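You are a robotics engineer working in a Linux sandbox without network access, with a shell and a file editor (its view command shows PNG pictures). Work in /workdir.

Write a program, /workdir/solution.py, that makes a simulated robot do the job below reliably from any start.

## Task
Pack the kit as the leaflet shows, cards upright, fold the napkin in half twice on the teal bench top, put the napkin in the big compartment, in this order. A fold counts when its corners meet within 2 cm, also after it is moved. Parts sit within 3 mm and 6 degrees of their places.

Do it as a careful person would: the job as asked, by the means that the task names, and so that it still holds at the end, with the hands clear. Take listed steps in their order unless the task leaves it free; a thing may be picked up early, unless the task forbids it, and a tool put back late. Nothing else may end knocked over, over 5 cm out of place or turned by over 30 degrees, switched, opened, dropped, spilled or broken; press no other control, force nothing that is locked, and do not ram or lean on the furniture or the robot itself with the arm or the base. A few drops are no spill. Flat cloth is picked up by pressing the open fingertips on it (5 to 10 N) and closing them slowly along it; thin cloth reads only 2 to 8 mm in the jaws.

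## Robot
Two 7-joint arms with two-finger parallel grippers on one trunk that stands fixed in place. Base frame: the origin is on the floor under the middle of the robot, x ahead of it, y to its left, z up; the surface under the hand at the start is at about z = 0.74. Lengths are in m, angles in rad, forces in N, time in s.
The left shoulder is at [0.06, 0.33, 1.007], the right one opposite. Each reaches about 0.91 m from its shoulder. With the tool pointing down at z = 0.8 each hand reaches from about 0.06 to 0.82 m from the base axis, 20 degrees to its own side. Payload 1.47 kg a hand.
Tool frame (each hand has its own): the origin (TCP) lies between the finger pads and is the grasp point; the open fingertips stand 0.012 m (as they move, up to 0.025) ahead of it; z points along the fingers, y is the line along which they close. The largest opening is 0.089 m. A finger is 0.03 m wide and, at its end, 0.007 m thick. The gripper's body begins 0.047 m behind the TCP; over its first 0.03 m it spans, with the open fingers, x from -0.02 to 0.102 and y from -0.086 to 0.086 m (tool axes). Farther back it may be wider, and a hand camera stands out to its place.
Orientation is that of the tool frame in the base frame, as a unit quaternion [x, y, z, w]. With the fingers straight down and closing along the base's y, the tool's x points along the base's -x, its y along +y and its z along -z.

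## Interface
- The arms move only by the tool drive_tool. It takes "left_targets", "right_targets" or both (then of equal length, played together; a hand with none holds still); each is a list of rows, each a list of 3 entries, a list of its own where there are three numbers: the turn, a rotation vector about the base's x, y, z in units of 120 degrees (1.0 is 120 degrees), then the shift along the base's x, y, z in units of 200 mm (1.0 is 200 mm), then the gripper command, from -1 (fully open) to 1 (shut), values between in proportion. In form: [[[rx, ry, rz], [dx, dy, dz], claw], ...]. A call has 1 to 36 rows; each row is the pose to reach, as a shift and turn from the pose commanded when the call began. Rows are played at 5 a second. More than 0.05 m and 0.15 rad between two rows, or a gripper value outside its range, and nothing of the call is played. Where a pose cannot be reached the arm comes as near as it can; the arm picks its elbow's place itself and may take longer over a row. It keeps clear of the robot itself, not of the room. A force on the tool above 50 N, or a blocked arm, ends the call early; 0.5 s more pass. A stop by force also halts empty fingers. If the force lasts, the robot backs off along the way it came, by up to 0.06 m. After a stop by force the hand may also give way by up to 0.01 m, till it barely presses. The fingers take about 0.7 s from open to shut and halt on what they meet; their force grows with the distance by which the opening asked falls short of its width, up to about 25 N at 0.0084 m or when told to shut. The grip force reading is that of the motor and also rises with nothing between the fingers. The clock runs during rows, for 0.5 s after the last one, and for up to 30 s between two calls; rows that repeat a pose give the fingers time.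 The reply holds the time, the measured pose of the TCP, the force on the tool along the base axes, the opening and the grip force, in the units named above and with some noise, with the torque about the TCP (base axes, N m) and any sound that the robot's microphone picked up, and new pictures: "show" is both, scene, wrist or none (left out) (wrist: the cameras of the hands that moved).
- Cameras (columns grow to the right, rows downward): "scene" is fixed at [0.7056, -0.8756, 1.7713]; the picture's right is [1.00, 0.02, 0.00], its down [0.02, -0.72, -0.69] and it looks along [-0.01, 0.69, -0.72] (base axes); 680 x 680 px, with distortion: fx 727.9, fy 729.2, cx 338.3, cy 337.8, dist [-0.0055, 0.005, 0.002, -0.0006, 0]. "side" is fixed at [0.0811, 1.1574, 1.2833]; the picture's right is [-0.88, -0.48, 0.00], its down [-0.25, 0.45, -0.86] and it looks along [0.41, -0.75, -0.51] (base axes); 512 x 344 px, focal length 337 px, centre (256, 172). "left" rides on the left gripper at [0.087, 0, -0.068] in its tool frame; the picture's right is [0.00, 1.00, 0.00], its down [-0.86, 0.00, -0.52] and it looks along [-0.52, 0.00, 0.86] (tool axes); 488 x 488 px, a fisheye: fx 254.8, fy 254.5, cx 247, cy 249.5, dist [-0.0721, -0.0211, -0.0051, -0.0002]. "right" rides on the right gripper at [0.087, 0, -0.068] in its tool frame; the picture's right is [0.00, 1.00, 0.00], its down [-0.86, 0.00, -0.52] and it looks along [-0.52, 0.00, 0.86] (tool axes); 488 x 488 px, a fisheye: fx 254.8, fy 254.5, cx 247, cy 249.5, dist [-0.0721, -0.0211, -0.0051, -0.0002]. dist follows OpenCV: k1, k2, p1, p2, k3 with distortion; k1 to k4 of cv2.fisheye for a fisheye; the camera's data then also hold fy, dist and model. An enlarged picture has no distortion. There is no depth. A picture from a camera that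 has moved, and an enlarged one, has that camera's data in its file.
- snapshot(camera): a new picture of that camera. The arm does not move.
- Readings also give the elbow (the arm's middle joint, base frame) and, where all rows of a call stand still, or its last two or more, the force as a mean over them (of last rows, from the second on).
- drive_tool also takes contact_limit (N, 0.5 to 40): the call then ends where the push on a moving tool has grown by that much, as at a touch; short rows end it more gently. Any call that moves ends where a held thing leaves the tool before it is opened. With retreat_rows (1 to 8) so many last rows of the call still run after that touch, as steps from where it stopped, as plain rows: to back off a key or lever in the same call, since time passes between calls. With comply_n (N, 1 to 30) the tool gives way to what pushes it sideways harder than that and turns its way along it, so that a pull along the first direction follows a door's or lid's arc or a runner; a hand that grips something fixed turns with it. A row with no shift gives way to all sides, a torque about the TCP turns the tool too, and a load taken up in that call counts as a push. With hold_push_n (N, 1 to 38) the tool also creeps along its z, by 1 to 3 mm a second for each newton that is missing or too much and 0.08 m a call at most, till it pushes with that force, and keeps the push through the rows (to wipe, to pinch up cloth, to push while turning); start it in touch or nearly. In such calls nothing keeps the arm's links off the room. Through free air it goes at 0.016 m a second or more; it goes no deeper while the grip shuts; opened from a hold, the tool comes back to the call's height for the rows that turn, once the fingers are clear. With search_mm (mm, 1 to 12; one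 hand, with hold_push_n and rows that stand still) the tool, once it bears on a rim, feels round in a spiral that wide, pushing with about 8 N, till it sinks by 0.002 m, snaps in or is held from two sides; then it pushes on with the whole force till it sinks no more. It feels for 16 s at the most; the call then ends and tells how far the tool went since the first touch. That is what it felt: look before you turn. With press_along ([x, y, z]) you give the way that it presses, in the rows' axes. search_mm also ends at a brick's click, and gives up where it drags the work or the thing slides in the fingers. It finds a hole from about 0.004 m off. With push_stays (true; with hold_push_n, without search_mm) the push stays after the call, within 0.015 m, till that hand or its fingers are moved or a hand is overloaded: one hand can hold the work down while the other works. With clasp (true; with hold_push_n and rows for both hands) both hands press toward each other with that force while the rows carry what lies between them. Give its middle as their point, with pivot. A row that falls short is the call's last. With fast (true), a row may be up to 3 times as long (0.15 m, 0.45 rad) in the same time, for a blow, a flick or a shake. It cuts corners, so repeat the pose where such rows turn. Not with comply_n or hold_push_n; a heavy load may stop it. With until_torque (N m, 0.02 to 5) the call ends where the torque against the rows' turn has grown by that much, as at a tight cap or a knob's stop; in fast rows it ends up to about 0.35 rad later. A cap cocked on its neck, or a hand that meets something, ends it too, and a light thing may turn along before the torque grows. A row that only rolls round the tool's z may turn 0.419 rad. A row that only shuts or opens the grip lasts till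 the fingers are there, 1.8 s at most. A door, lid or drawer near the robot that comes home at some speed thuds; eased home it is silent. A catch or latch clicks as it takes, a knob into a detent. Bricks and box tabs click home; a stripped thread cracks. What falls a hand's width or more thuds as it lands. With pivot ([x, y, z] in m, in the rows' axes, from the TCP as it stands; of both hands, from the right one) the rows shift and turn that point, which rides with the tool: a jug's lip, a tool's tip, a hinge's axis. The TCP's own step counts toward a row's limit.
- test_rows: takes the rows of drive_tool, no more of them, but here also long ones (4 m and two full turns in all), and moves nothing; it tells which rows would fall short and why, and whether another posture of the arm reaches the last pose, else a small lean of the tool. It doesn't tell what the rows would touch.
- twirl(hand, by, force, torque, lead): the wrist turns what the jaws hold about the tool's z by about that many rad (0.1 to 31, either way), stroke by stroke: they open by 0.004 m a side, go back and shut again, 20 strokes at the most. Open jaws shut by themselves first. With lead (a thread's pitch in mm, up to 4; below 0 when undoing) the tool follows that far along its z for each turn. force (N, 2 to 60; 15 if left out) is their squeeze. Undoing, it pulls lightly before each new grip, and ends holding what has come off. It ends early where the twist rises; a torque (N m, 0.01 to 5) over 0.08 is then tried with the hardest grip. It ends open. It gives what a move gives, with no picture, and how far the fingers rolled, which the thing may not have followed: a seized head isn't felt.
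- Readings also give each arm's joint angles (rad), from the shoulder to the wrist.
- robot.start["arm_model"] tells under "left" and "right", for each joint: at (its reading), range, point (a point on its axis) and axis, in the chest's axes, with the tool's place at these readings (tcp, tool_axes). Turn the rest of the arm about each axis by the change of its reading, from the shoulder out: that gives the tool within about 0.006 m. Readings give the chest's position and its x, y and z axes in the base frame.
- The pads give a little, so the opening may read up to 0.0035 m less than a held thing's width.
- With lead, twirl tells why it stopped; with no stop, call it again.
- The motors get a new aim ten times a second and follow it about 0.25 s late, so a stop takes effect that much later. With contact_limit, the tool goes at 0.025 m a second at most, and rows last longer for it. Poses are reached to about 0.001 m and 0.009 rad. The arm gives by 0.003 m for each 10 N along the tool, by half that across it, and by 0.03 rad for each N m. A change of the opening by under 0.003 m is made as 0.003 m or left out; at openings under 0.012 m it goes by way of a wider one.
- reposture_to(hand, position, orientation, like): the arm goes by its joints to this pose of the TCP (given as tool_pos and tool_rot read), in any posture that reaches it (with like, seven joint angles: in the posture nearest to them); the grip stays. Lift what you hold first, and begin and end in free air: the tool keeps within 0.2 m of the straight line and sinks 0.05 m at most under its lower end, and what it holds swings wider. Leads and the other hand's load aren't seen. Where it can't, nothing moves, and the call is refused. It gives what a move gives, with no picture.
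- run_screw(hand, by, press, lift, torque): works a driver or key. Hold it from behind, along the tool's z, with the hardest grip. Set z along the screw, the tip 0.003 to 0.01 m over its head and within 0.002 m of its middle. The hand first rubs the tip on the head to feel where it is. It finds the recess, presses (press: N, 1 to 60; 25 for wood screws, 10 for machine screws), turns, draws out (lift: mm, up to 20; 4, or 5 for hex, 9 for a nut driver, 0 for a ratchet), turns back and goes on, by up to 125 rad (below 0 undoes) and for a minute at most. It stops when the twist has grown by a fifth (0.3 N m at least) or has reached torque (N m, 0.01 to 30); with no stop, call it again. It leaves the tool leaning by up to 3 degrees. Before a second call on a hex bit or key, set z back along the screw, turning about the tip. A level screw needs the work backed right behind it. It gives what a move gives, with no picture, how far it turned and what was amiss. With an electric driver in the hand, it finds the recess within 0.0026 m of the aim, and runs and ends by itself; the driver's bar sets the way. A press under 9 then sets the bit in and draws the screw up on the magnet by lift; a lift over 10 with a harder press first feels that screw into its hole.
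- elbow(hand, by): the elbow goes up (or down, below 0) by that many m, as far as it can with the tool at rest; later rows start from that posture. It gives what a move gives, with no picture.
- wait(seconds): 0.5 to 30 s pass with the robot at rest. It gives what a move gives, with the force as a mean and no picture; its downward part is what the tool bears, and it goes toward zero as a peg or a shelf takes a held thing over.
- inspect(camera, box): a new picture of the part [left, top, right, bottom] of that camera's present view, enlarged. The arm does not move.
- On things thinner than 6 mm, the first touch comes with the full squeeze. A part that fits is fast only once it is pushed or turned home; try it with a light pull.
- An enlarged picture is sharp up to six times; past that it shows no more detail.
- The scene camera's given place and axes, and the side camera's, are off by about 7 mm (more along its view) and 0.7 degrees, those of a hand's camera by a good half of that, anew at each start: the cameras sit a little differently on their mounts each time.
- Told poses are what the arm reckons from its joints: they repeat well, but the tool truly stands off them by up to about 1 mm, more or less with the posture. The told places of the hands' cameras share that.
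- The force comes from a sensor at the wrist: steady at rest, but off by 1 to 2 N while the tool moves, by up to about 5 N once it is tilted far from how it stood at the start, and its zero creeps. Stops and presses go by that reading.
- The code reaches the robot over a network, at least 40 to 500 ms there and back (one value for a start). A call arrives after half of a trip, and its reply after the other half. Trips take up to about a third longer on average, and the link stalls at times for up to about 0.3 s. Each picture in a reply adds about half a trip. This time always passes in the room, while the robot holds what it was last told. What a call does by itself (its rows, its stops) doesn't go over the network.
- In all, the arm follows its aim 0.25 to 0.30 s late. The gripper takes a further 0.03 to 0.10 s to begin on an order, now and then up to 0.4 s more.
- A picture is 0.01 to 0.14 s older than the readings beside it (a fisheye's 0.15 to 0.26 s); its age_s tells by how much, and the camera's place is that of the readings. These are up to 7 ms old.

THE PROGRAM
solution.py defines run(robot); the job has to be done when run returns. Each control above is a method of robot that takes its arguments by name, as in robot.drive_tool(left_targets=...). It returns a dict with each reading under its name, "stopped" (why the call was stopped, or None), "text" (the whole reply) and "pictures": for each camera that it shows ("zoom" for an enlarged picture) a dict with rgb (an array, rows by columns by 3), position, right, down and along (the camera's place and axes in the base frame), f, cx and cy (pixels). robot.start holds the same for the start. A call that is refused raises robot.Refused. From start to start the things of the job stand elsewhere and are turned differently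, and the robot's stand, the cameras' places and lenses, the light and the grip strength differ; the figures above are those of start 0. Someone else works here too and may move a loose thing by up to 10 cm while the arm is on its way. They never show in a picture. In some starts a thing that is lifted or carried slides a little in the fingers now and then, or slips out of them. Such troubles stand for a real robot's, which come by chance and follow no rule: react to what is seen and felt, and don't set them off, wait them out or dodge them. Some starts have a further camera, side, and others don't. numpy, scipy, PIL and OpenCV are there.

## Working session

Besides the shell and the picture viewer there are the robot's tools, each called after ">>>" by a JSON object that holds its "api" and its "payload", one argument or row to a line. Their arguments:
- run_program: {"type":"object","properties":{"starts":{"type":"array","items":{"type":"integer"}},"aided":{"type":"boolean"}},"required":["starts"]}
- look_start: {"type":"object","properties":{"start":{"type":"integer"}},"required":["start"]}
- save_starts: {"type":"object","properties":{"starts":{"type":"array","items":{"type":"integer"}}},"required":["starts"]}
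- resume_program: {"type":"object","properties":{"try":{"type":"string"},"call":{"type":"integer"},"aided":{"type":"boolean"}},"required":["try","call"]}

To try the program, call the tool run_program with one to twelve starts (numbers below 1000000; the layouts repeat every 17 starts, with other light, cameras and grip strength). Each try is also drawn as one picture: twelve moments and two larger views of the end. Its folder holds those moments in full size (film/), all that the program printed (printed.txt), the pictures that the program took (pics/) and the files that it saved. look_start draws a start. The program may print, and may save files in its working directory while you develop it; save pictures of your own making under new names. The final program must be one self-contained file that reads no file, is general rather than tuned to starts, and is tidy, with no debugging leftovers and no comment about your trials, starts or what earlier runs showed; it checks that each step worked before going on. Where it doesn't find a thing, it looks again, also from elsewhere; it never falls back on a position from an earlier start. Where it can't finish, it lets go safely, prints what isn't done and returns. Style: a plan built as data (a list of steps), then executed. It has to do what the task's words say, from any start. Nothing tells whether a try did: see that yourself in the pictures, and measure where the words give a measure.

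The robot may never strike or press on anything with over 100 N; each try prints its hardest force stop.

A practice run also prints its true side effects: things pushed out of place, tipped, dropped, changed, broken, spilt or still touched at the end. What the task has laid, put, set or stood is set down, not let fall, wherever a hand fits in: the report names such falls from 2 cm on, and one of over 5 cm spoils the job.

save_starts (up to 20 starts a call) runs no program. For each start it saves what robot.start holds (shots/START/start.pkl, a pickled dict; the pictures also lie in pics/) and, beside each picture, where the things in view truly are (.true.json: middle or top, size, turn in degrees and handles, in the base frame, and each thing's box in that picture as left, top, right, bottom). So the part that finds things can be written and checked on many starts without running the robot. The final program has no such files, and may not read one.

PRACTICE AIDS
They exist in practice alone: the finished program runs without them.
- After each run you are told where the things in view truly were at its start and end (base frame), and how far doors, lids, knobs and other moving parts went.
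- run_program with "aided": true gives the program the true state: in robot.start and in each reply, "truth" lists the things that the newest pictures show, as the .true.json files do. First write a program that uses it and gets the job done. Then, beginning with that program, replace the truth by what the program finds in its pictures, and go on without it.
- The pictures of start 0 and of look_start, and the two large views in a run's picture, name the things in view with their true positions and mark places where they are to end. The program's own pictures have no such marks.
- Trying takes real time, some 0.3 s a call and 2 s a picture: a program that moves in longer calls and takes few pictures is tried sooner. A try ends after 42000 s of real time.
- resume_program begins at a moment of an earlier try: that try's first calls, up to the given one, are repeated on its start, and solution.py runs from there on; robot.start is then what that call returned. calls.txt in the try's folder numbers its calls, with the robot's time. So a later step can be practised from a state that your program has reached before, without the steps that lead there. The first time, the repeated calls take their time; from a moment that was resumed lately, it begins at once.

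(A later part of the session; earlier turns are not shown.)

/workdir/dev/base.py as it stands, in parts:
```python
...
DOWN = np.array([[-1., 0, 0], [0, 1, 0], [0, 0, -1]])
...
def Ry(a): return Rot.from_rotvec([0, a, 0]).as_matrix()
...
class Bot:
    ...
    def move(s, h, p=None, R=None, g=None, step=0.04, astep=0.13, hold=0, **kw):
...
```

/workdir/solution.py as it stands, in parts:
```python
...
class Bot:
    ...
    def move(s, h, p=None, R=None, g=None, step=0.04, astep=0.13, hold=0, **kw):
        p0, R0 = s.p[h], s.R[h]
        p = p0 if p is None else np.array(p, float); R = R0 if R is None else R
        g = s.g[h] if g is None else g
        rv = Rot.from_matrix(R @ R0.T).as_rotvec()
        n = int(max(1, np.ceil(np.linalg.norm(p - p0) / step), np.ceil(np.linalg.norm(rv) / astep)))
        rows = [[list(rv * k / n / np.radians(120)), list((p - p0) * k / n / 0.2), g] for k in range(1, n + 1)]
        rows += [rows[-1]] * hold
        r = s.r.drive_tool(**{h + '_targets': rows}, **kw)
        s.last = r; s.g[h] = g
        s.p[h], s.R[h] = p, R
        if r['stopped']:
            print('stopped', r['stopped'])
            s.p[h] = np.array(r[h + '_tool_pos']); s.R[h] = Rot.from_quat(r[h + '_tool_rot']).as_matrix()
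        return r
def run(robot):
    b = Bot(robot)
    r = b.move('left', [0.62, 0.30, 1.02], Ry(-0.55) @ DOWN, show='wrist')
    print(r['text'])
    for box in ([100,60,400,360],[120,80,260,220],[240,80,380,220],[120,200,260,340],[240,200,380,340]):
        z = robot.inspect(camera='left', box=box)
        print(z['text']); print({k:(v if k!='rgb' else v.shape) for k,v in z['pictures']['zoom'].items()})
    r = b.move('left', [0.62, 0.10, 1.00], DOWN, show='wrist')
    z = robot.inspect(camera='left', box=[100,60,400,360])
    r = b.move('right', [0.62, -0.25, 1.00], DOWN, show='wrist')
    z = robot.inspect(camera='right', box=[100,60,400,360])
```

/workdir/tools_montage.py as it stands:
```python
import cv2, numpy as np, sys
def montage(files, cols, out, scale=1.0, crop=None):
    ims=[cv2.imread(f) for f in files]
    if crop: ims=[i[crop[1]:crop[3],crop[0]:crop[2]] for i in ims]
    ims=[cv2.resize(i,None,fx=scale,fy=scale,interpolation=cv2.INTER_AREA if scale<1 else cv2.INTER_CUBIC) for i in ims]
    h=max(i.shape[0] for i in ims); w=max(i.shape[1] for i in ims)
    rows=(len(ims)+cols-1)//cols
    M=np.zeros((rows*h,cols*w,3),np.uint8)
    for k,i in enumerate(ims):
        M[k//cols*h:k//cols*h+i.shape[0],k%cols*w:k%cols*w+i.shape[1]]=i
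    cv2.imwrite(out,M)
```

```bash
cd /workdir; ls -R runs/002_start0 | head -60; cat runs/002_start0/calls.txt; cd runs/002_start0/pics; python3 -c "
import sys; sys.path.insert(0,'/workdir')
from tools_montage import *
import glob
f=sorted(glob.glob('*.png')); print(f)
f=[x for x in f if not x.startswith('000')]
montage(f,4,'/tmp/m1.png')"
```

```text
runs/002_start0:
calls.txt
film
film.png
pics
printed.txt
solution.py

runs/002_start0/film:
00_0s.png
01_0s.png
02_0s.png
03_5s.png
04_5s.png
05_5s.png
06_5s.png
07_5s.png
08_5s.png
09_9s.png
10_9s.png
11_9s.png

runs/002_start0/pics:
000_left.json
000_left.png
000_right.json
000_right.png
000_scene.json
000_scene.png
000_side.json
000_side.png
001_left.json
001_left.png
002_zoom.json
002_zoom.png
003_zoom.json
003_zoom.png
004_zoom.json
004_zoom.png
005_zoom.json
005_zoom.png
006_zoom.json
006_zoom.png
007_left.json
007_left.png
009_zoom.json
009_zoom.png
010_right.json
010_right.png
011_zoom.json
011_zoom.png
1 1.7 s drive_tool
2 1.8 s inspect
3 2.0 s inspect
4 2.2 s inspect
5 2.4 s inspect
6 2.6 s inspect
7 5.4 s drive_tool
8 5.5 s inspect
9 8.6 s drive_tool
10 8.8 s inspect
['000_left.png', '000_right.png', '000_scene.png', '000_side.png', '001_left.png', '002_zoom.png', '003_zoom.png', '004_zoom.png', '005_zoom.png', '006_zoom.png', '007_left.png', '009_zoom.png', '010_right.png', '011_zoom.png']
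```

View /tmp/m1.png

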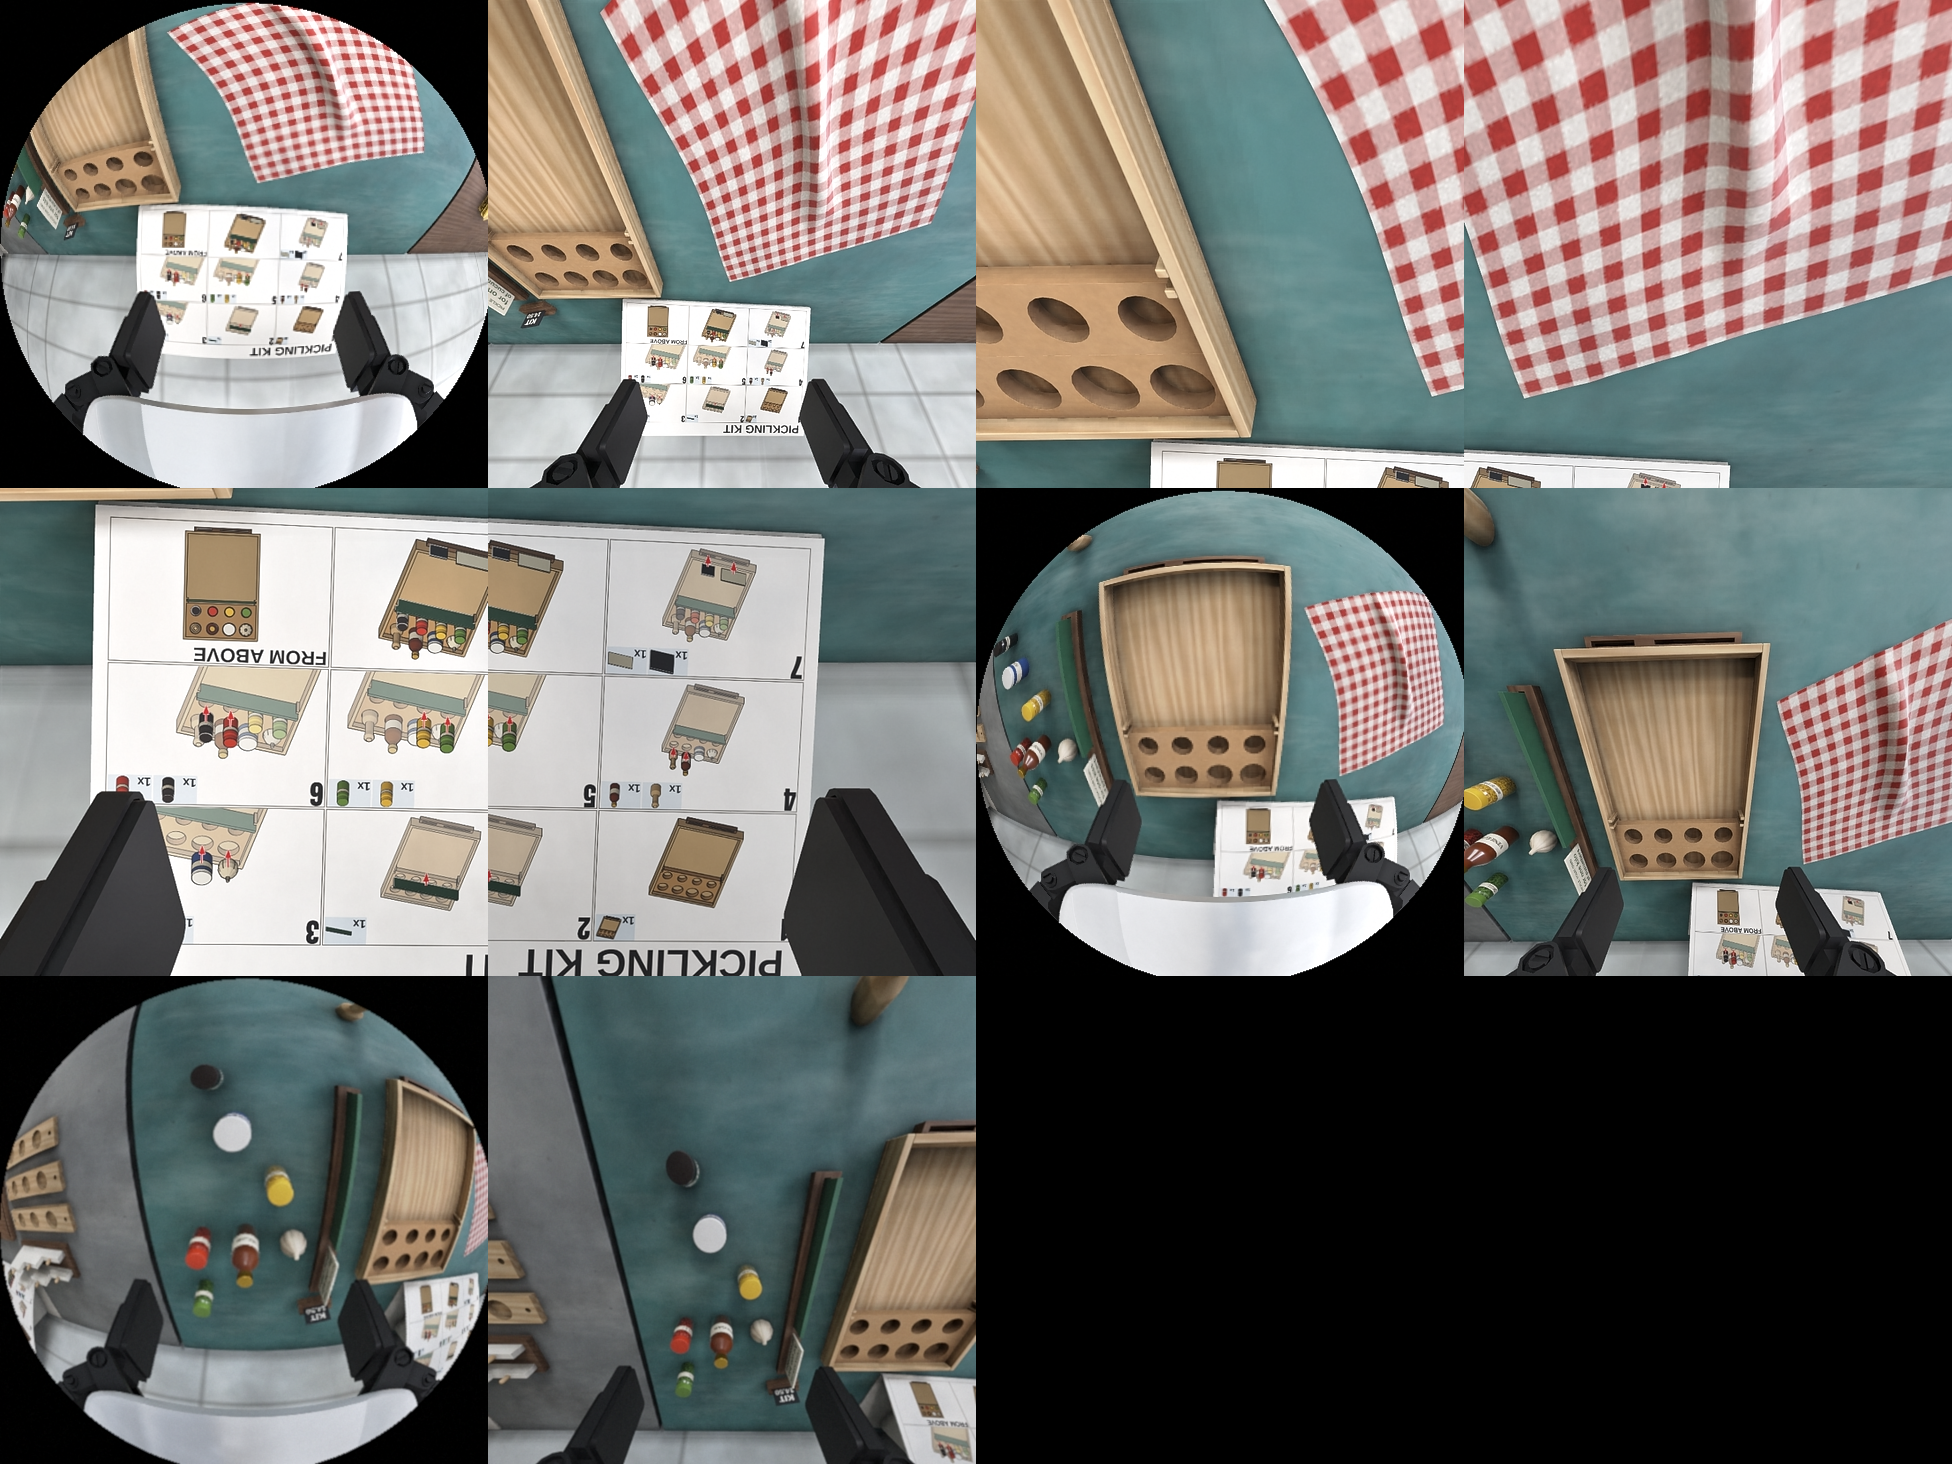

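```bash
cd /workdir; cat > dev/e1.py <<'E'
def run(robot):
    b = Bot(robot)
    r = b.move('left', [0.62, 0.30, 1.02], Ry(-0.55) @ DOWN)
    r = b.move('left', [0.76, 0.30, 1.06], Ry(-0.75) @ DOWN, show='wrist', hold=2)
    print(r['text'])
    for y in (110,175,240):
      for x in (100,200,300):
        z = robot.inspect(camera='left', box=[x,y-10,x+100,y+90])
E
cat dev/base.py dev/e1.py > solution.py
```

```text
(no output)
```

>>> {"api": "run_program", "payload": {
  "starts": [0],
  "aided": true
}}

```text
start 0: the program ran to its end; ended at 6 s after 11 calls; force stops 0; side effects: none; picture: runs/003_start0/film.png
truly, at the start (base frame, m): gift box middle [0.646, 0.064, 0.758], turned -89.0 degrees; dill seed jar middle [0.852, -0.324, 0.773], turned 113.0 degrees; mustard seed jar middle [0.646, -0.213, 0.773], turned -30.0 degrees; chilli flake jar middle [0.744, -0.319, 0.773], turned -59.0 degrees; peppercorn jar middle [0.513, -0.295, 0.773], turned 111.0 degrees; garlic bulb middle [0.748, -0.182, 0.766], turned 120.0 degrees; salt pot middle [0.579, -0.267, 0.769], turned -10.0 degrees; vinegar bottle middle [0.74, -0.253, 0.793], turned 151.0 degrees; wooden tamper middle [0.379, -0.115, 0.785], turned -33.0 degrees; box divider middle [0.63, -0.123, 0.767], turned 0.0 degrees; gift card middle [0.8, -0.122, 0.773], turned 0.0 degrees; kit price ticket middle [0.899, -0.119, 0.769], turned -76.0 degrees; napkin middle [0.617, 0.405, 0.742], its own corners [[0.417, 0.49, 0.741], [0.532, 0.207, 0.741], [0.819, 0.317, 0.741], [0.699, 0.609, 0.741]], 93% lying open; teal bench top top [0.663, 0.19, 0.74], turned -90.0 degrees; big compartment top [0.59, 0.063, 0.746], turned -89.0 degrees; cup tread middle [0.538, -0.71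, 0.746], turned -90.0 degrees
truly, at the end (base frame, m): gift box middle [0.646, 0.064, 0.758], turned -89.0 degrees; dill seed jar middle [0.852, -0.324, 0.773], turned 113.0 degrees; mustard seed jar middle [0.646, -0.213, 0.773], turned -30.0 degrees; chilli flake jar middle [0.744, -0.319, 0.773], turned -59.0 degrees; peppercorn jar middle [0.513, -0.295, 0.773], turned 111.0 degrees; garlic bulb middle [0.748, -0.182, 0.766], turned 120.0 degrees; salt pot middle [0.579, -0.267, 0.769], turned -10.0 degrees; vinegar bottle middle [0.74, -0.253, 0.793], turned 151.0 degrees; wooden tamper middle [0.379, -0.115, 0.785], turned -33.0 degrees; box divider middle [0.63, -0.123, 0.767], turned 0.0 degrees; gift card middle [0.8, -0.122, 0.773], turned 0.0 degrees; kit price ticket middle [0.899, -0.119, 0.769], turned -76.0 degrees; napkin middle [0.617, 0.405, 0.742], its own corners [[0.417, 0.49, 0.741], [0.532, 0.207, 0.741], [0.819, 0.317, 0.741], [0.699, 0.609, 0.741]], 93% lying open; teal bench top top [0.663, 0.19, 0.74], turned -90.0 degrees; big compartment top [0.59, 0.063, 0.746], turned -89.0 degrees; cup tread middle [0.538, -0.71, 0.746], turned -90.0 degrees
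clock: 3.5
left_tool_pos: [0.7604, 0.2995, 1.06]
left_tool_rot: [0.001, 0.931, 0.0, 0.366]
left_contact_force: [0.0, -0.1, -0.4]
left_mean force: [0.56, -0.23, -0.21]
left_wrist_torque: [0.01, -0.04, 0.02]
left_gripper_width: 0.0887
left_finger_force: 0.0
left_joint angles: [2.36, -0.489, -2.159, 1.676, -0.843, 0.524, -2.555]
left_elbow: [0.2068, 0.4141, 1.2521]
right_tool_pos: [0.4727, -0.6407, 1.0144]
right_tool_rot: [-0.001, 1.0, -0.001, -0.001]
right_contact_force: [-0.2, -0.1, -0.2]
right_mean force: [-0.26, -0.09, -0.19]
right_wrist_torque: [0.02, -0.04, 0.0]
right_gripper_width: 0.0887
right_finger_force: 0.1
right_joint angles: [-0.597, 0.133, -0.051, 1.745, 0.005, 1.265, 2.491]
right_elbow: [0.133, -0.3829, 1.291]
left joints allow a turn about the tool's z of: [0.524, -5.934]
chest position: [-0.0, 0.0, 1.0071]
chest axes: [[1.0, 0.0, 0.0], [0.0, 1.0, 0.0], [0.0, 0.0, 1.0]]
```

```bash
cd /workdir; cd $(ls -d runs/* | tail -1)/pics; python3 -c "
import sys; sys.path.insert(0,'/workdir')
from tools_montage import *
import glob,cv2
f=sorted(glob.glob('*.png'))
f=[x for x in f if not x.startswith('000')]; print(f)
montage(f[1:]+f[:1],3,'/tmp/m1.png')
cv2.imwrite('/tmp/m1.png',cv2.imread('/tmp/m1.png')[::-1,::-1])"
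```

```text
['002_left.png', '003_zoom.png', '004_zoom.png', '005_zoom.png', '006_zoom.png', '007_zoom.png', '008_zoom.png', '009_zoom.png', '010_zoom.png', '012_zoom.png']
```

View /tmp/m1.png

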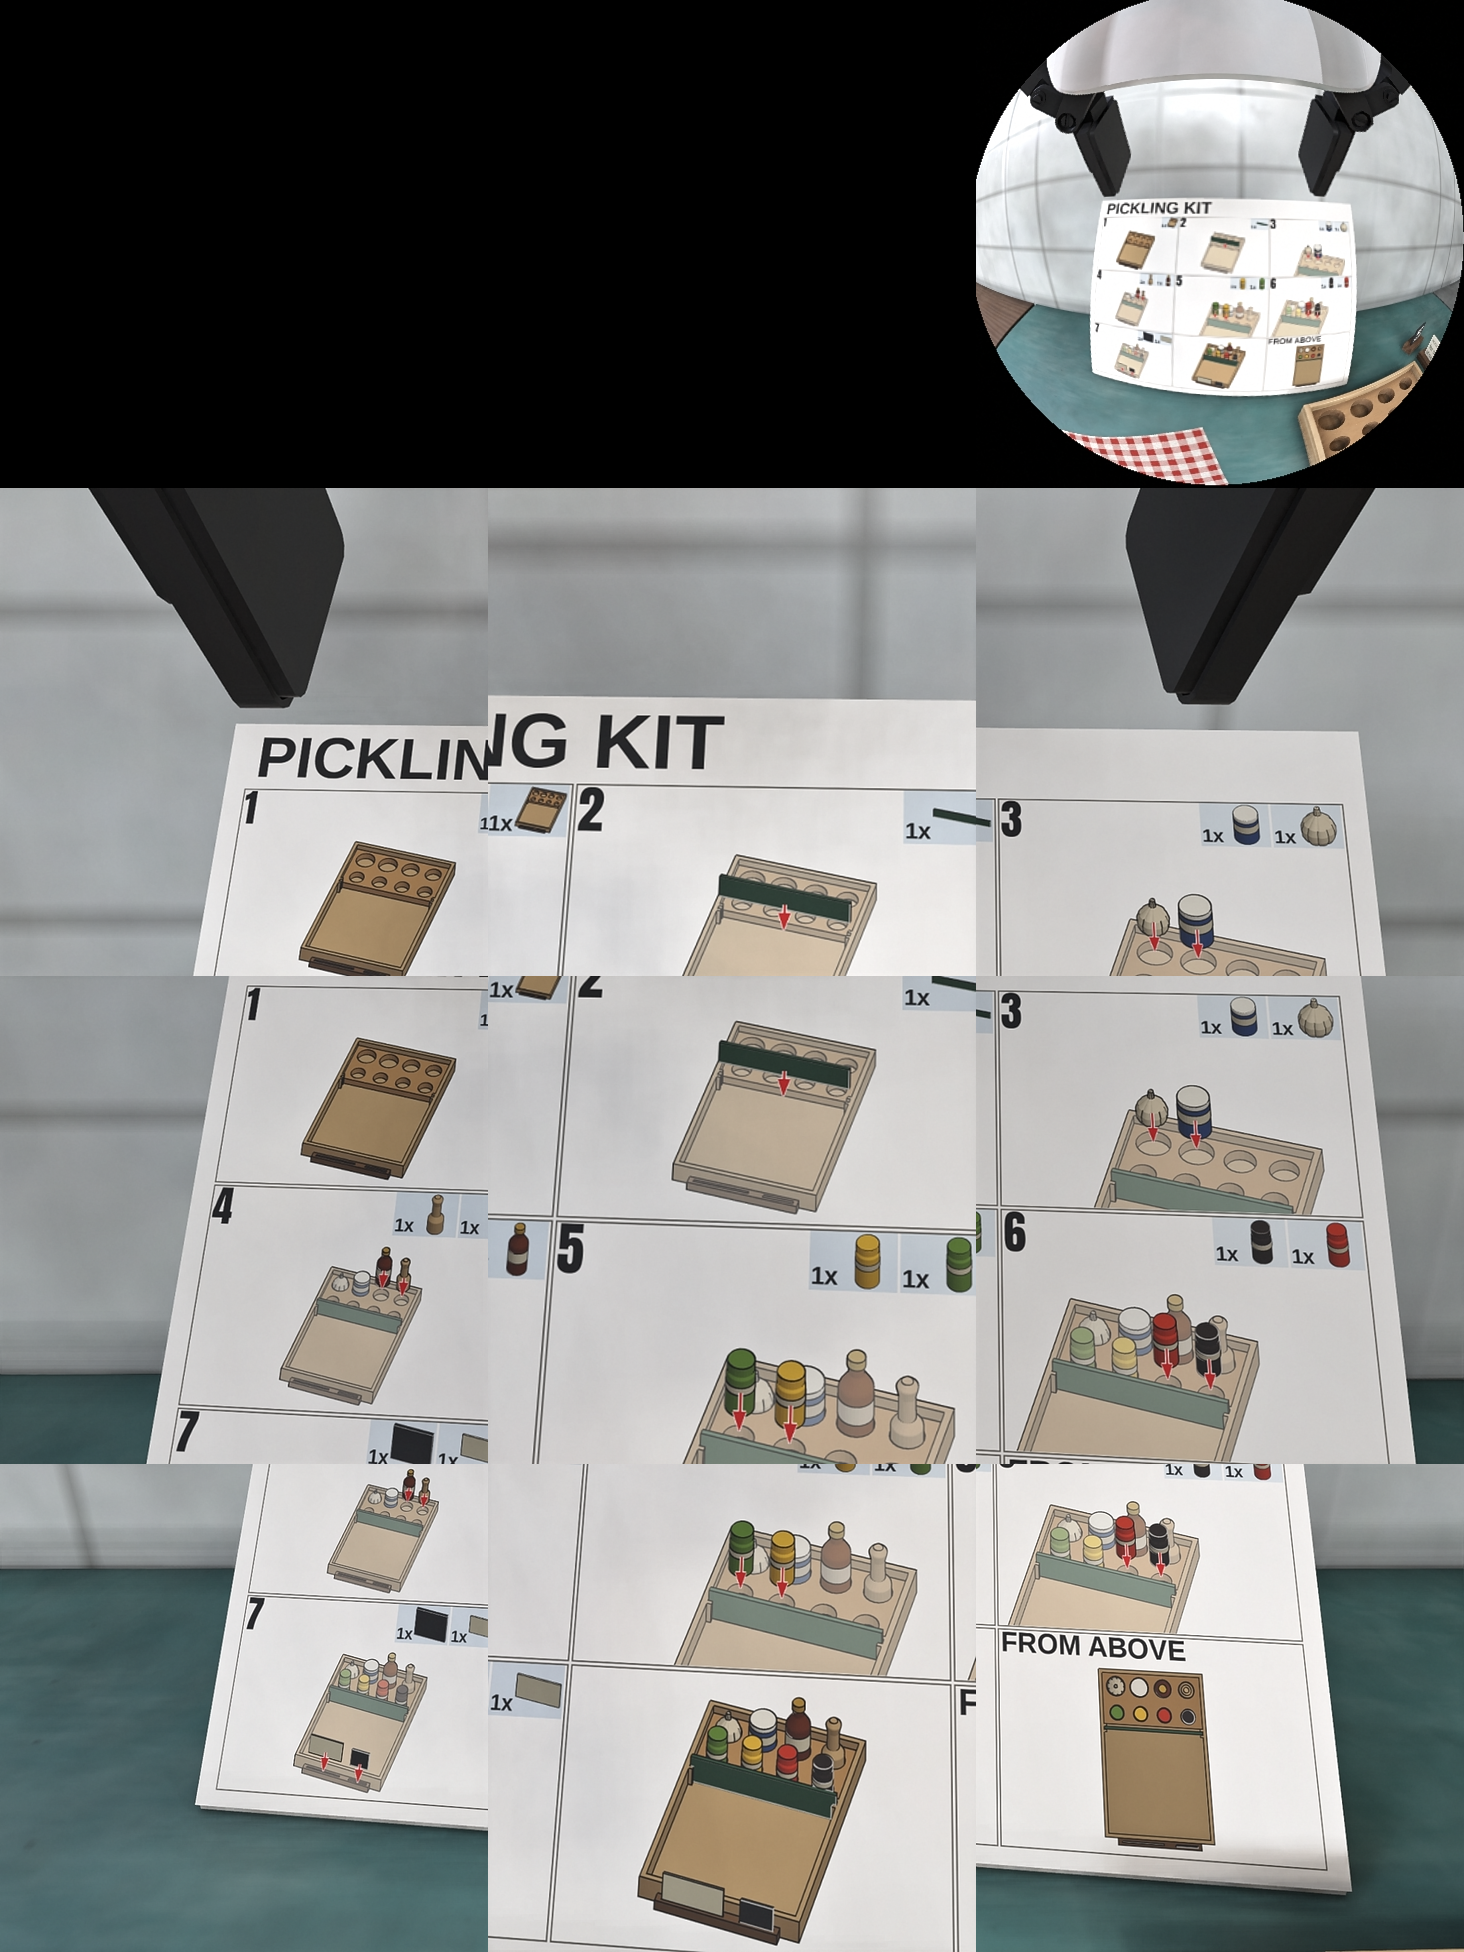

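```bash
cd /workdir
cat > dev/core.py <<'E'
import numpy as np, cv2, pickle
from scipy.spatial.transform import Rotation as Rot
from scipy.optimize import least_squares

HANDS = ('left', 'right')
def Rz(a): return Rot.from_rotvec([0, 0, a]).as_matrix()
def Ry(a): return Rot.from_rotvec([0, a, 0]).as_matrix()
def Rx(a): return Rot.from_rotvec([a, 0, 0]).as_matrix()
def rotvec(R): return Rot.from_matrix(R).as_rotvec()
def rotm(v): return Rot.from_rotvec(v).as_matrix()
def att(yaw, tilt=0.0):
    return Rz(yaw) @ Ry(-tilt) @ np.diag([1., -1, -1])
rad = np.radians

class Cam:
    def __init__(s, d):
        s.d = d; s.rgb = d.get('rgb')
        s.p = np.array(d['position'], float)
        R = np.array([d['right'], d['down'], d['along']], float).T
        u, _, vt = np.linalg.svd(R); s.R = u @ vt
        s.fx = d['f']; s.fy = d.get('fy', d['f']); s.cx = d['cx']; s.cy = d['cy']
        s.model = d.get('model'); s.k = np.array(d.get('dist', [0] * 5), float)
    def project(s, P):
        c = (np.asarray(P, float) - s.p) @ s.R
        x, y, z = c[..., 0], c[..., 1], c[..., 2]
        if s.model == 'fisheye':
            r = np.hypot(x, y) + 1e-12; t = np.minimum(np.arctan2(r, z), 1.35); t2 = t * t
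            m = t * (1 + t2 * (s.k[0] + t2 * (s.k[1] + t2 * (s.k[2] + t2 * s.k[3])))) / r
            a, b = x * m, y * m
        else:
            z = np.maximum(z, 1e-4); a, b = x / z, y / z
            if s.model == 'radial':
                k1, k2, p1, p2, k3 = s.k; r2 = a * a + b * b; m = 1 + r2 * (k1 + r2 * (k2 + r2 * k3))
                a, b = a * m + 2 * p1 * a * b + p2 * (r2 + 2 * a * a), b * m + p1 * (r2 + 2 * b * b) + 2 * p2 * a * b
        return np.stack([s.fx * a + s.cx, s.fy * b + s.cy], -1)
    def rays(s, uv):
        uv = np.asarray(uv, float)
        a, b = (uv[..., 0] - s.cx) / s.fx, (uv[..., 1] - s.cy) / s.fy
        if s.model == 'fisheye':
            rd = np.hypot(a, b) + 1e-12
            tt = np.linspace(0, 1.35, 400); t2 = tt * tt
            t = np.interp(rd, tt * (1 + t2 * (s.k[0] + t2 * (s.k[1] + t2 * (s.k[2] + t2 * s.k[3])))), tt)
            c = np.stack([a / rd * np.sin(t), b / rd * np.sin(t), np.cos(t)], -1)
        else:
            c = np.stack([a, b, np.ones_like(a)], -1); c /= np.linalg.norm(c, axis=-1, keepdims=True)
        return c @ s.R.T
    def on_plane(s, uv, z):
        d = s.rays(uv)
        return s.p + d * ((z - s.p[2]) / d[..., 2])[..., None]

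class Bot:
    def __init__(s, robot):
        s.r = robot; s.last = robot.start
        s.p = {h: np.array(robot.start[h + '_tool_pos'], float) for h in HANDS}
        s.R = {h: Rot.from_quat(robot.start[h + '_tool_rot']).as_matrix() for h in HANDS}
        s.g = {h: -1.0 for h in HANDS}
        s.lens = {h: robot.start['pictures'][h] for h in HANDS}
        s.log = []
    def meas(s, h):
        return np.array(s.last[h + '_tool_pos']), Rot.from_quat(s.last[h + '_tool_rot']).as_matrix()
    def resync(s, h):
        s.p[h], s.R[h] = s.meas(h)
    def move(s, h, p=None, R=None, g=None, step=0.04, astep=0.13, hold=0, **kw):
        p0, R0 = s.p[h], s.R[h]
        p = p0 if p is None else np.array(p, float); R = R0 if R is None else R
        g = s.g[h] if g is None else g
        rv = rotvec(R @ R0.T)
        n = int(max(1, np.ceil(np.linalg.norm(p - p0) / step), np.ceil(np.linalg.norm(rv) / astep)))
        rows = [[list(rv * k / n / rad(120)), list((p - p0) * k / n / 0.2), g] for k in range(1, n + 1)]
        rows += [rows[-1]] * hold
        r = s.r.drive_tool(**{h + '_targets': rows}, **kw)
        s.last = r; s.g[h] = g
        s.p[h], s.R[h] = p, R
        if r['stopped']:
            print('stopped', r['stopped']); s.resync(h)
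        pm, Rm = s.meas(h)
        if np.linalg.norm(pm - s.p[h]) > 0.003: print('short', h, pm, s.p[h])
        return r
    def repost(s, h, p, R, like=None):
        kw = {} if like is None else {'like': list(like)}
        r = s.r.reposture_to(hand=h, position=list(map(float, p)), orientation=list(Rot.from_matrix(R).as_quat()), **kw)
        s.last = r; s.p[h], s.R[h] = np.array(p, float), R
        return r
    def keep(s, r, name, tag):
        d = dict(r['pictures'][name]); d['tag'] = tag
        d['read'] = {k: v for k, v in s.last.items() if k not in ('pictures', 'text', 'truth', 'arm_model')}
        d['truth'] = r.get('truth'); s.log.append(d); return Cam(d)
    def snap(s, h, tag=''):
        return s.keep(s.r.snapshot(camera=h), h, tag)
    def cam_now(s, h):
        p, R = s.meas(h); d = dict(s.lens[h]); s0 = s.r.start
        p0 = np.array(s0[h + '_tool_pos']); R0 = Rot.from_quat(s0[h + '_tool_rot']).as_matrix()
        d['position'] = p + R @ R0.T @ (np.array(d['position']) - p0)
        for k in ('right', 'down', 'along'): d[k] = R @ R0.T @ np.array(d[k])
        return Cam(d)
    def zoom(s, h, pts, pad=6, tag=''):
        c = s.cam_now(h) if h in HANDS else Cam(s.r.start['pictures'][h])
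        uv = c.project(np.array(pts, float)); lo, hi = uv.min(0) - pad, uv.max(0) + pad
        m = (lo + hi) / 2; w = (hi - lo).max() / 2; W = c.rgb.shape[1]; H = c.rgb.shape[0]
        box = [int(max(0, m[0] - w)), int(max(0, m[1] - w)), int(min(W, m[0] + w)), int(min(H, m[1] + w))]
        return s.keep(s.r.inspect(camera=h, box=box), 'zoom', tag)
    def dump(s): pickle.dump(s.log, open('log.pkl', 'wb'))
def cube(c, r): return [np.array(c) + r * np.array([i, j, k]) for i in (-1, 1) for j in (-1, 1) for k in (-.5, .5)]
def things(r): return {t['name']: t for t in (r['truth']['things'] if isinstance(r['truth'], dict) else r['truth'])}
E
cat > dev/e1.py <<'E'
def run(robot):
    b = Bot(robot); T = things(robot.start)
    r = b.repost('right', [0.5, -0.35, 1.0], att(0, 0.3), like=[0, 0, 0, 1.7, 0, 1.3, 0]); print(r['text'])
    r = b.repost('left', [0.5, 0.35, 1.0], att(0, 0.3), like=[0, 0, 0, 1.7, 0, 1.3, 0]); print(r['text'])
    B = np.array(T['gift box']['centre'])
    def view(h, target, yaw, tilt, dist):
        R = att(yaw, tilt); along = R @ [-0.516, 0, 0.857]
        cam = np.array(target) - along * dist
        b.move(h, cam - R @ [0.087, 0, -0.068], R, hold=1)
    view('left', B + [0.12, 0, 0], 0, rad(31), 0.25); b.snap('left', 'holes'); b.zoom('left', cube(B + [0.12, 0, 0], 0.12), tag='holes')
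    b.zoom('left', cube(B + [0.055, 0.1, 0.01], 0.025), tag='guide'); b.zoom('left', cube(B + [0.055, -0.1, 0.01], 0.025), tag='guide')
    view('left', B + [0.055, 0.1, 0], 0, rad(31), 0.2); b.zoom('left', cube(B + [0.055, 0.1, 0.01], 0.025), tag='guide')
    view('left', B + [-0.18, 0, 0], 0, rad(31), 0.22); b.snap('left', 'slots'); b.zoom('left', cube(B + [-0.18, 0, 0], 0.12), tag='slots')
    b.zoom('left', cube(B + [-0.18, 0.04, 0], 0.055), tag='slots'); b.zoom('left', cube(B + [-0.18, -0.05, 0], 0.04), tag='slots')
    view('left', B + [-0.18, 0, 0], 0, rad(70), 0.25); b.zoom('left', cube(B + [-0.18, 0, 0], 0.1), tag='slots')
    b.move('left', [0.5, 0.35, 1.0], att(0, 0.3))
    D = np.array(T['box divider']['centre'])
    view('right', D + [0.05, 0, 0], 0, rad(31), 0.28); b.snap('right', 'rack'); b.zoom('right', cube(D + [0.05, 0, 0], 0.17), tag='rack')
    b.zoom('right', cube(T['gift card']['centre'], 0.06), tag='card')
    for n, rr in (('box divider', .12), ('gift card', .06), ('kit price ticket', .04), ('garlic bulb', .03), ('vinegar bottle', .05), ('wooden tamper', .05), ('salt pot', .03), ('dill seed jar', .03)):
        b.zoom('scene', cube(T[n]['centre'], rr), tag=n)
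    b.dump()
E
cat dev/core.py dev/e1.py > solution.py
cat > dev/show.py <<'E'
import sys, pickle, glob, cv2, numpy as np
def last_run(k=-1): return sorted(glob.glob('/workdir/runs/*'))[k]
def load(run=None):
    run = run or last_run()
    if not str(run).startswith('/'): run = glob.glob('/workdir/runs/%03d_*' % int(run))[0]
    return pickle.load(open(glob.glob(run + '/**/log.pkl', recursive=True)[0], 'rb'))
def mont(ims, cols, out='/tmp/m1.png', size=488, labels=None):
    rows = (len(ims) + cols - 1) // cols
    M = np.zeros((rows * size, cols * size, 3), np.uint8)
    for k, i in enumerate(ims):
        if i.ndim == 2: i = np.dstack([i] * 3)
        s = size / max(i.shape[:2]); i = cv2.resize(np.ascontiguousarray(i.astype(np.uint8)), None, fx=s, fy=s, interpolation=cv2.INTER_AREA if s < 1 else cv2.INTER_CUBIC)[:size, :size].copy()
        if labels: cv2.putText(i, str(labels[k]), (4, 16), 0, 0.55, (255, 0, 255), 2)
        M[k // cols * size:k // cols * size + i.shape[0], k % cols * size:k % cols * size + i.shape[1]] = i
    cv2.imwrite(out, M[..., ::-1])
if __name__ == '__main__':
    L = load(sys.argv[1] if len(sys.argv) > 1 and sys.argv[1] != '-' else None)
    idx = eval(sys.argv[2]) if len(sys.argv) > 2 else range(len(L))
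    idx = [i for i in idx if i < len(L)]
    cols = int(sys.argv[3]) if len(sys.argv) > 3 else 4
    size = int(sys.argv[4]) if len(sys.argv) > 4 else 488
    mont([L[i]['rgb'] for i in idx], cols, size=size, labels=[f"{i} {L[i]['tag']}" for i in idx])
E
```

```text
(no output)
```

>>> {"api": "run_program", "payload": {
  "starts": [0],
  "aided": true
}}

```text
start 0: the program ran to its end; ended at 26 s after 29 calls; force stops 0; side effects: none; picture: runs/004_start0/film.png
truly, at the start (base frame, m): gift box middle [0.646, 0.064, 0.758], turned -89.0 degrees; dill seed jar middle [0.852, -0.324, 0.773], turned 113.0 degrees; mustard seed jar middle [0.646, -0.213, 0.773], turned -30.0 degrees; chilli flake jar middle [0.744, -0.319, 0.773], turned -59.0 degrees; peppercorn jar middle [0.513, -0.295, 0.773], turned 111.0 degrees; garlic bulb middle [0.748, -0.182, 0.766], turned 120.0 degrees; salt pot middle [0.579, -0.267, 0.769], turned -10.0 degrees; vinegar bottle middle [0.74, -0.253, 0.793], turned 151.0 degrees; wooden tamper middle [0.379, -0.115, 0.785], turned -33.0 degrees; box divider middle [0.63, -0.123, 0.767], turned 0.0 degrees; gift card middle [0.8, -0.122, 0.773], turned 0.0 degrees; kit price ticket middle [0.899, -0.119, 0.769], turned -76.0 degrees; napkin middle [0.617, 0.405, 0.742], its own corners [[0.417, 0.49, 0.741], [0.532, 0.207, 0.741], [0.819, 0.317, 0.741], [0.699, 0.609, 0.741]], 93% lying open; teal bench top top [0.663, 0.19, 0.74], turned -90.0 degrees; big compartment top [0.59, 0.063, 0.746], turned -89.0 degrees; cup tread middle [0.538, -0.71, 0.746], turned -90.0 degrees
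truly, at the end (base frame, m): gift box middle [0.646, 0.064, 0.758], turned -89.0 degrees; dill seed jar middle [0.852, -0.324, 0.773], turned 113.0 degrees; mustard seed jar middle [0.646, -0.213, 0.773], turned -30.0 degrees; chilli flake jar middle [0.744, -0.319, 0.773], turned -59.0 degrees; peppercorn jar middle [0.513, -0.295, 0.773], turned 111.0 degrees; garlic bulb middle [0.748, -0.182, 0.766], turned 120.0 degrees; salt pot middle [0.579, -0.267, 0.769], turned -10.0 degrees; vinegar bottle middle [0.74, -0.253, 0.793], turned 151.0 degrees; wooden tamper middle [0.379, -0.115, 0.785], turned -33.0 degrees; box divider middle [0.63, -0.123, 0.767], turned 0.0 degrees; gift card middle [0.8, -0.122, 0.773], turned 0.0 degrees; kit price ticket middle [0.899, -0.119, 0.769], turned -76.0 degrees; napkin middle [0.617, 0.405, 0.742], its own corners [[0.417, 0.49, 0.741], [0.532, 0.207, 0.741], [0.819, 0.317, 0.741], [0.699, 0.609, 0.741]], 93% lying open; teal bench top top [0.663, 0.19, 0.74], turned -90.0 degrees; big compartment top [0.59, 0.063, 0.746], turned -89.0 degrees; divider rack middle [0.685, -0.123, 0.748], turned 0.0 degrees
clock: 3.8
left_tool_pos: [0.483, 0.2813, 1.0036]
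left_tool_rot: [-0.001, 1.0, 0.0, 0.0]
left_contact_force: [0.1, 0.3, -0.2]
left_wrist_torque: [-0.04, 0.01, 0.0]
left_gripper_width: 0.0887
left_finger_force: 0.1
left_joint angles: [1.356, -0.408, -1.084, 2.1, -0.377, 1.262, -2.712]
left_elbow: [0.085, 0.4309, 1.2859]
right_tool_pos: [0.4996, -0.3503, 0.9994]
right_tool_rot: [0.989, -0.001, 0.149, 0.001]
right_contact_force: [-0.2, 1.0, -0.4]
right_wrist_torque: [-0.14, -0.06, -0.02]
right_gripper_width: 0.0887
right_finger_force: 0.1
right_joint angles: [-0.15, -0.33, 0.093, 2.375, 0.063, 0.798, -0.093]
right_elbow: [0.0162, -0.318, 1.301]
chest position: [-0.0, 0.0, 1.0071]
chest axes: [[1.0, 0.0, 0.0], [0.0, 1.0, 0.0], [0.0, 0.0, 1.0]]
clock: 7.5
left_tool_pos: [0.5003, 0.3498, 0.9995]
left_tool_rot: [0.989, 0.002, 0.15, 0.0]
left_contact_force: [0.1, -0.2, -0.3]
left_wrist_torque: [0.01, 0.0, 0.01]
left_gripper_width: 0.0887
left_finger_force: 0.1
left_joint angles: [-0.143, -0.33, 0.084, 2.377, 0.063, 0.794, -0.093]
left_elbow: [0.0159, 0.3191, 1.3009]
right_tool_pos: [0.4999, -0.3506, 0.9995]
right_tool_rot: [0.989, -0.002, 0.149, 0.0]
right_contact_force: [-0.4, 0.9, -0.2]
right_wrist_torque: [-0.12, -0.06, -0.01]
right_gripper_width: 0.0887
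right_finger_force: 0.1
right_joint angles: [-0.15, -0.33, 0.093, 2.375, 0.063, 0.798, -0.093]
right_elbow: [0.0162, -0.318, 1.301]
chest position: [-0.0, 0.0, 1.0071]
chest axes: [[1.0, 0.0, 0.0], [0.0, 1.0, 0.0], [0.0, 0.0, 1.0]]
```

```bash
cd /workdir; python3 dev/show.py - "range(12)"
```

```text
(no output)
```

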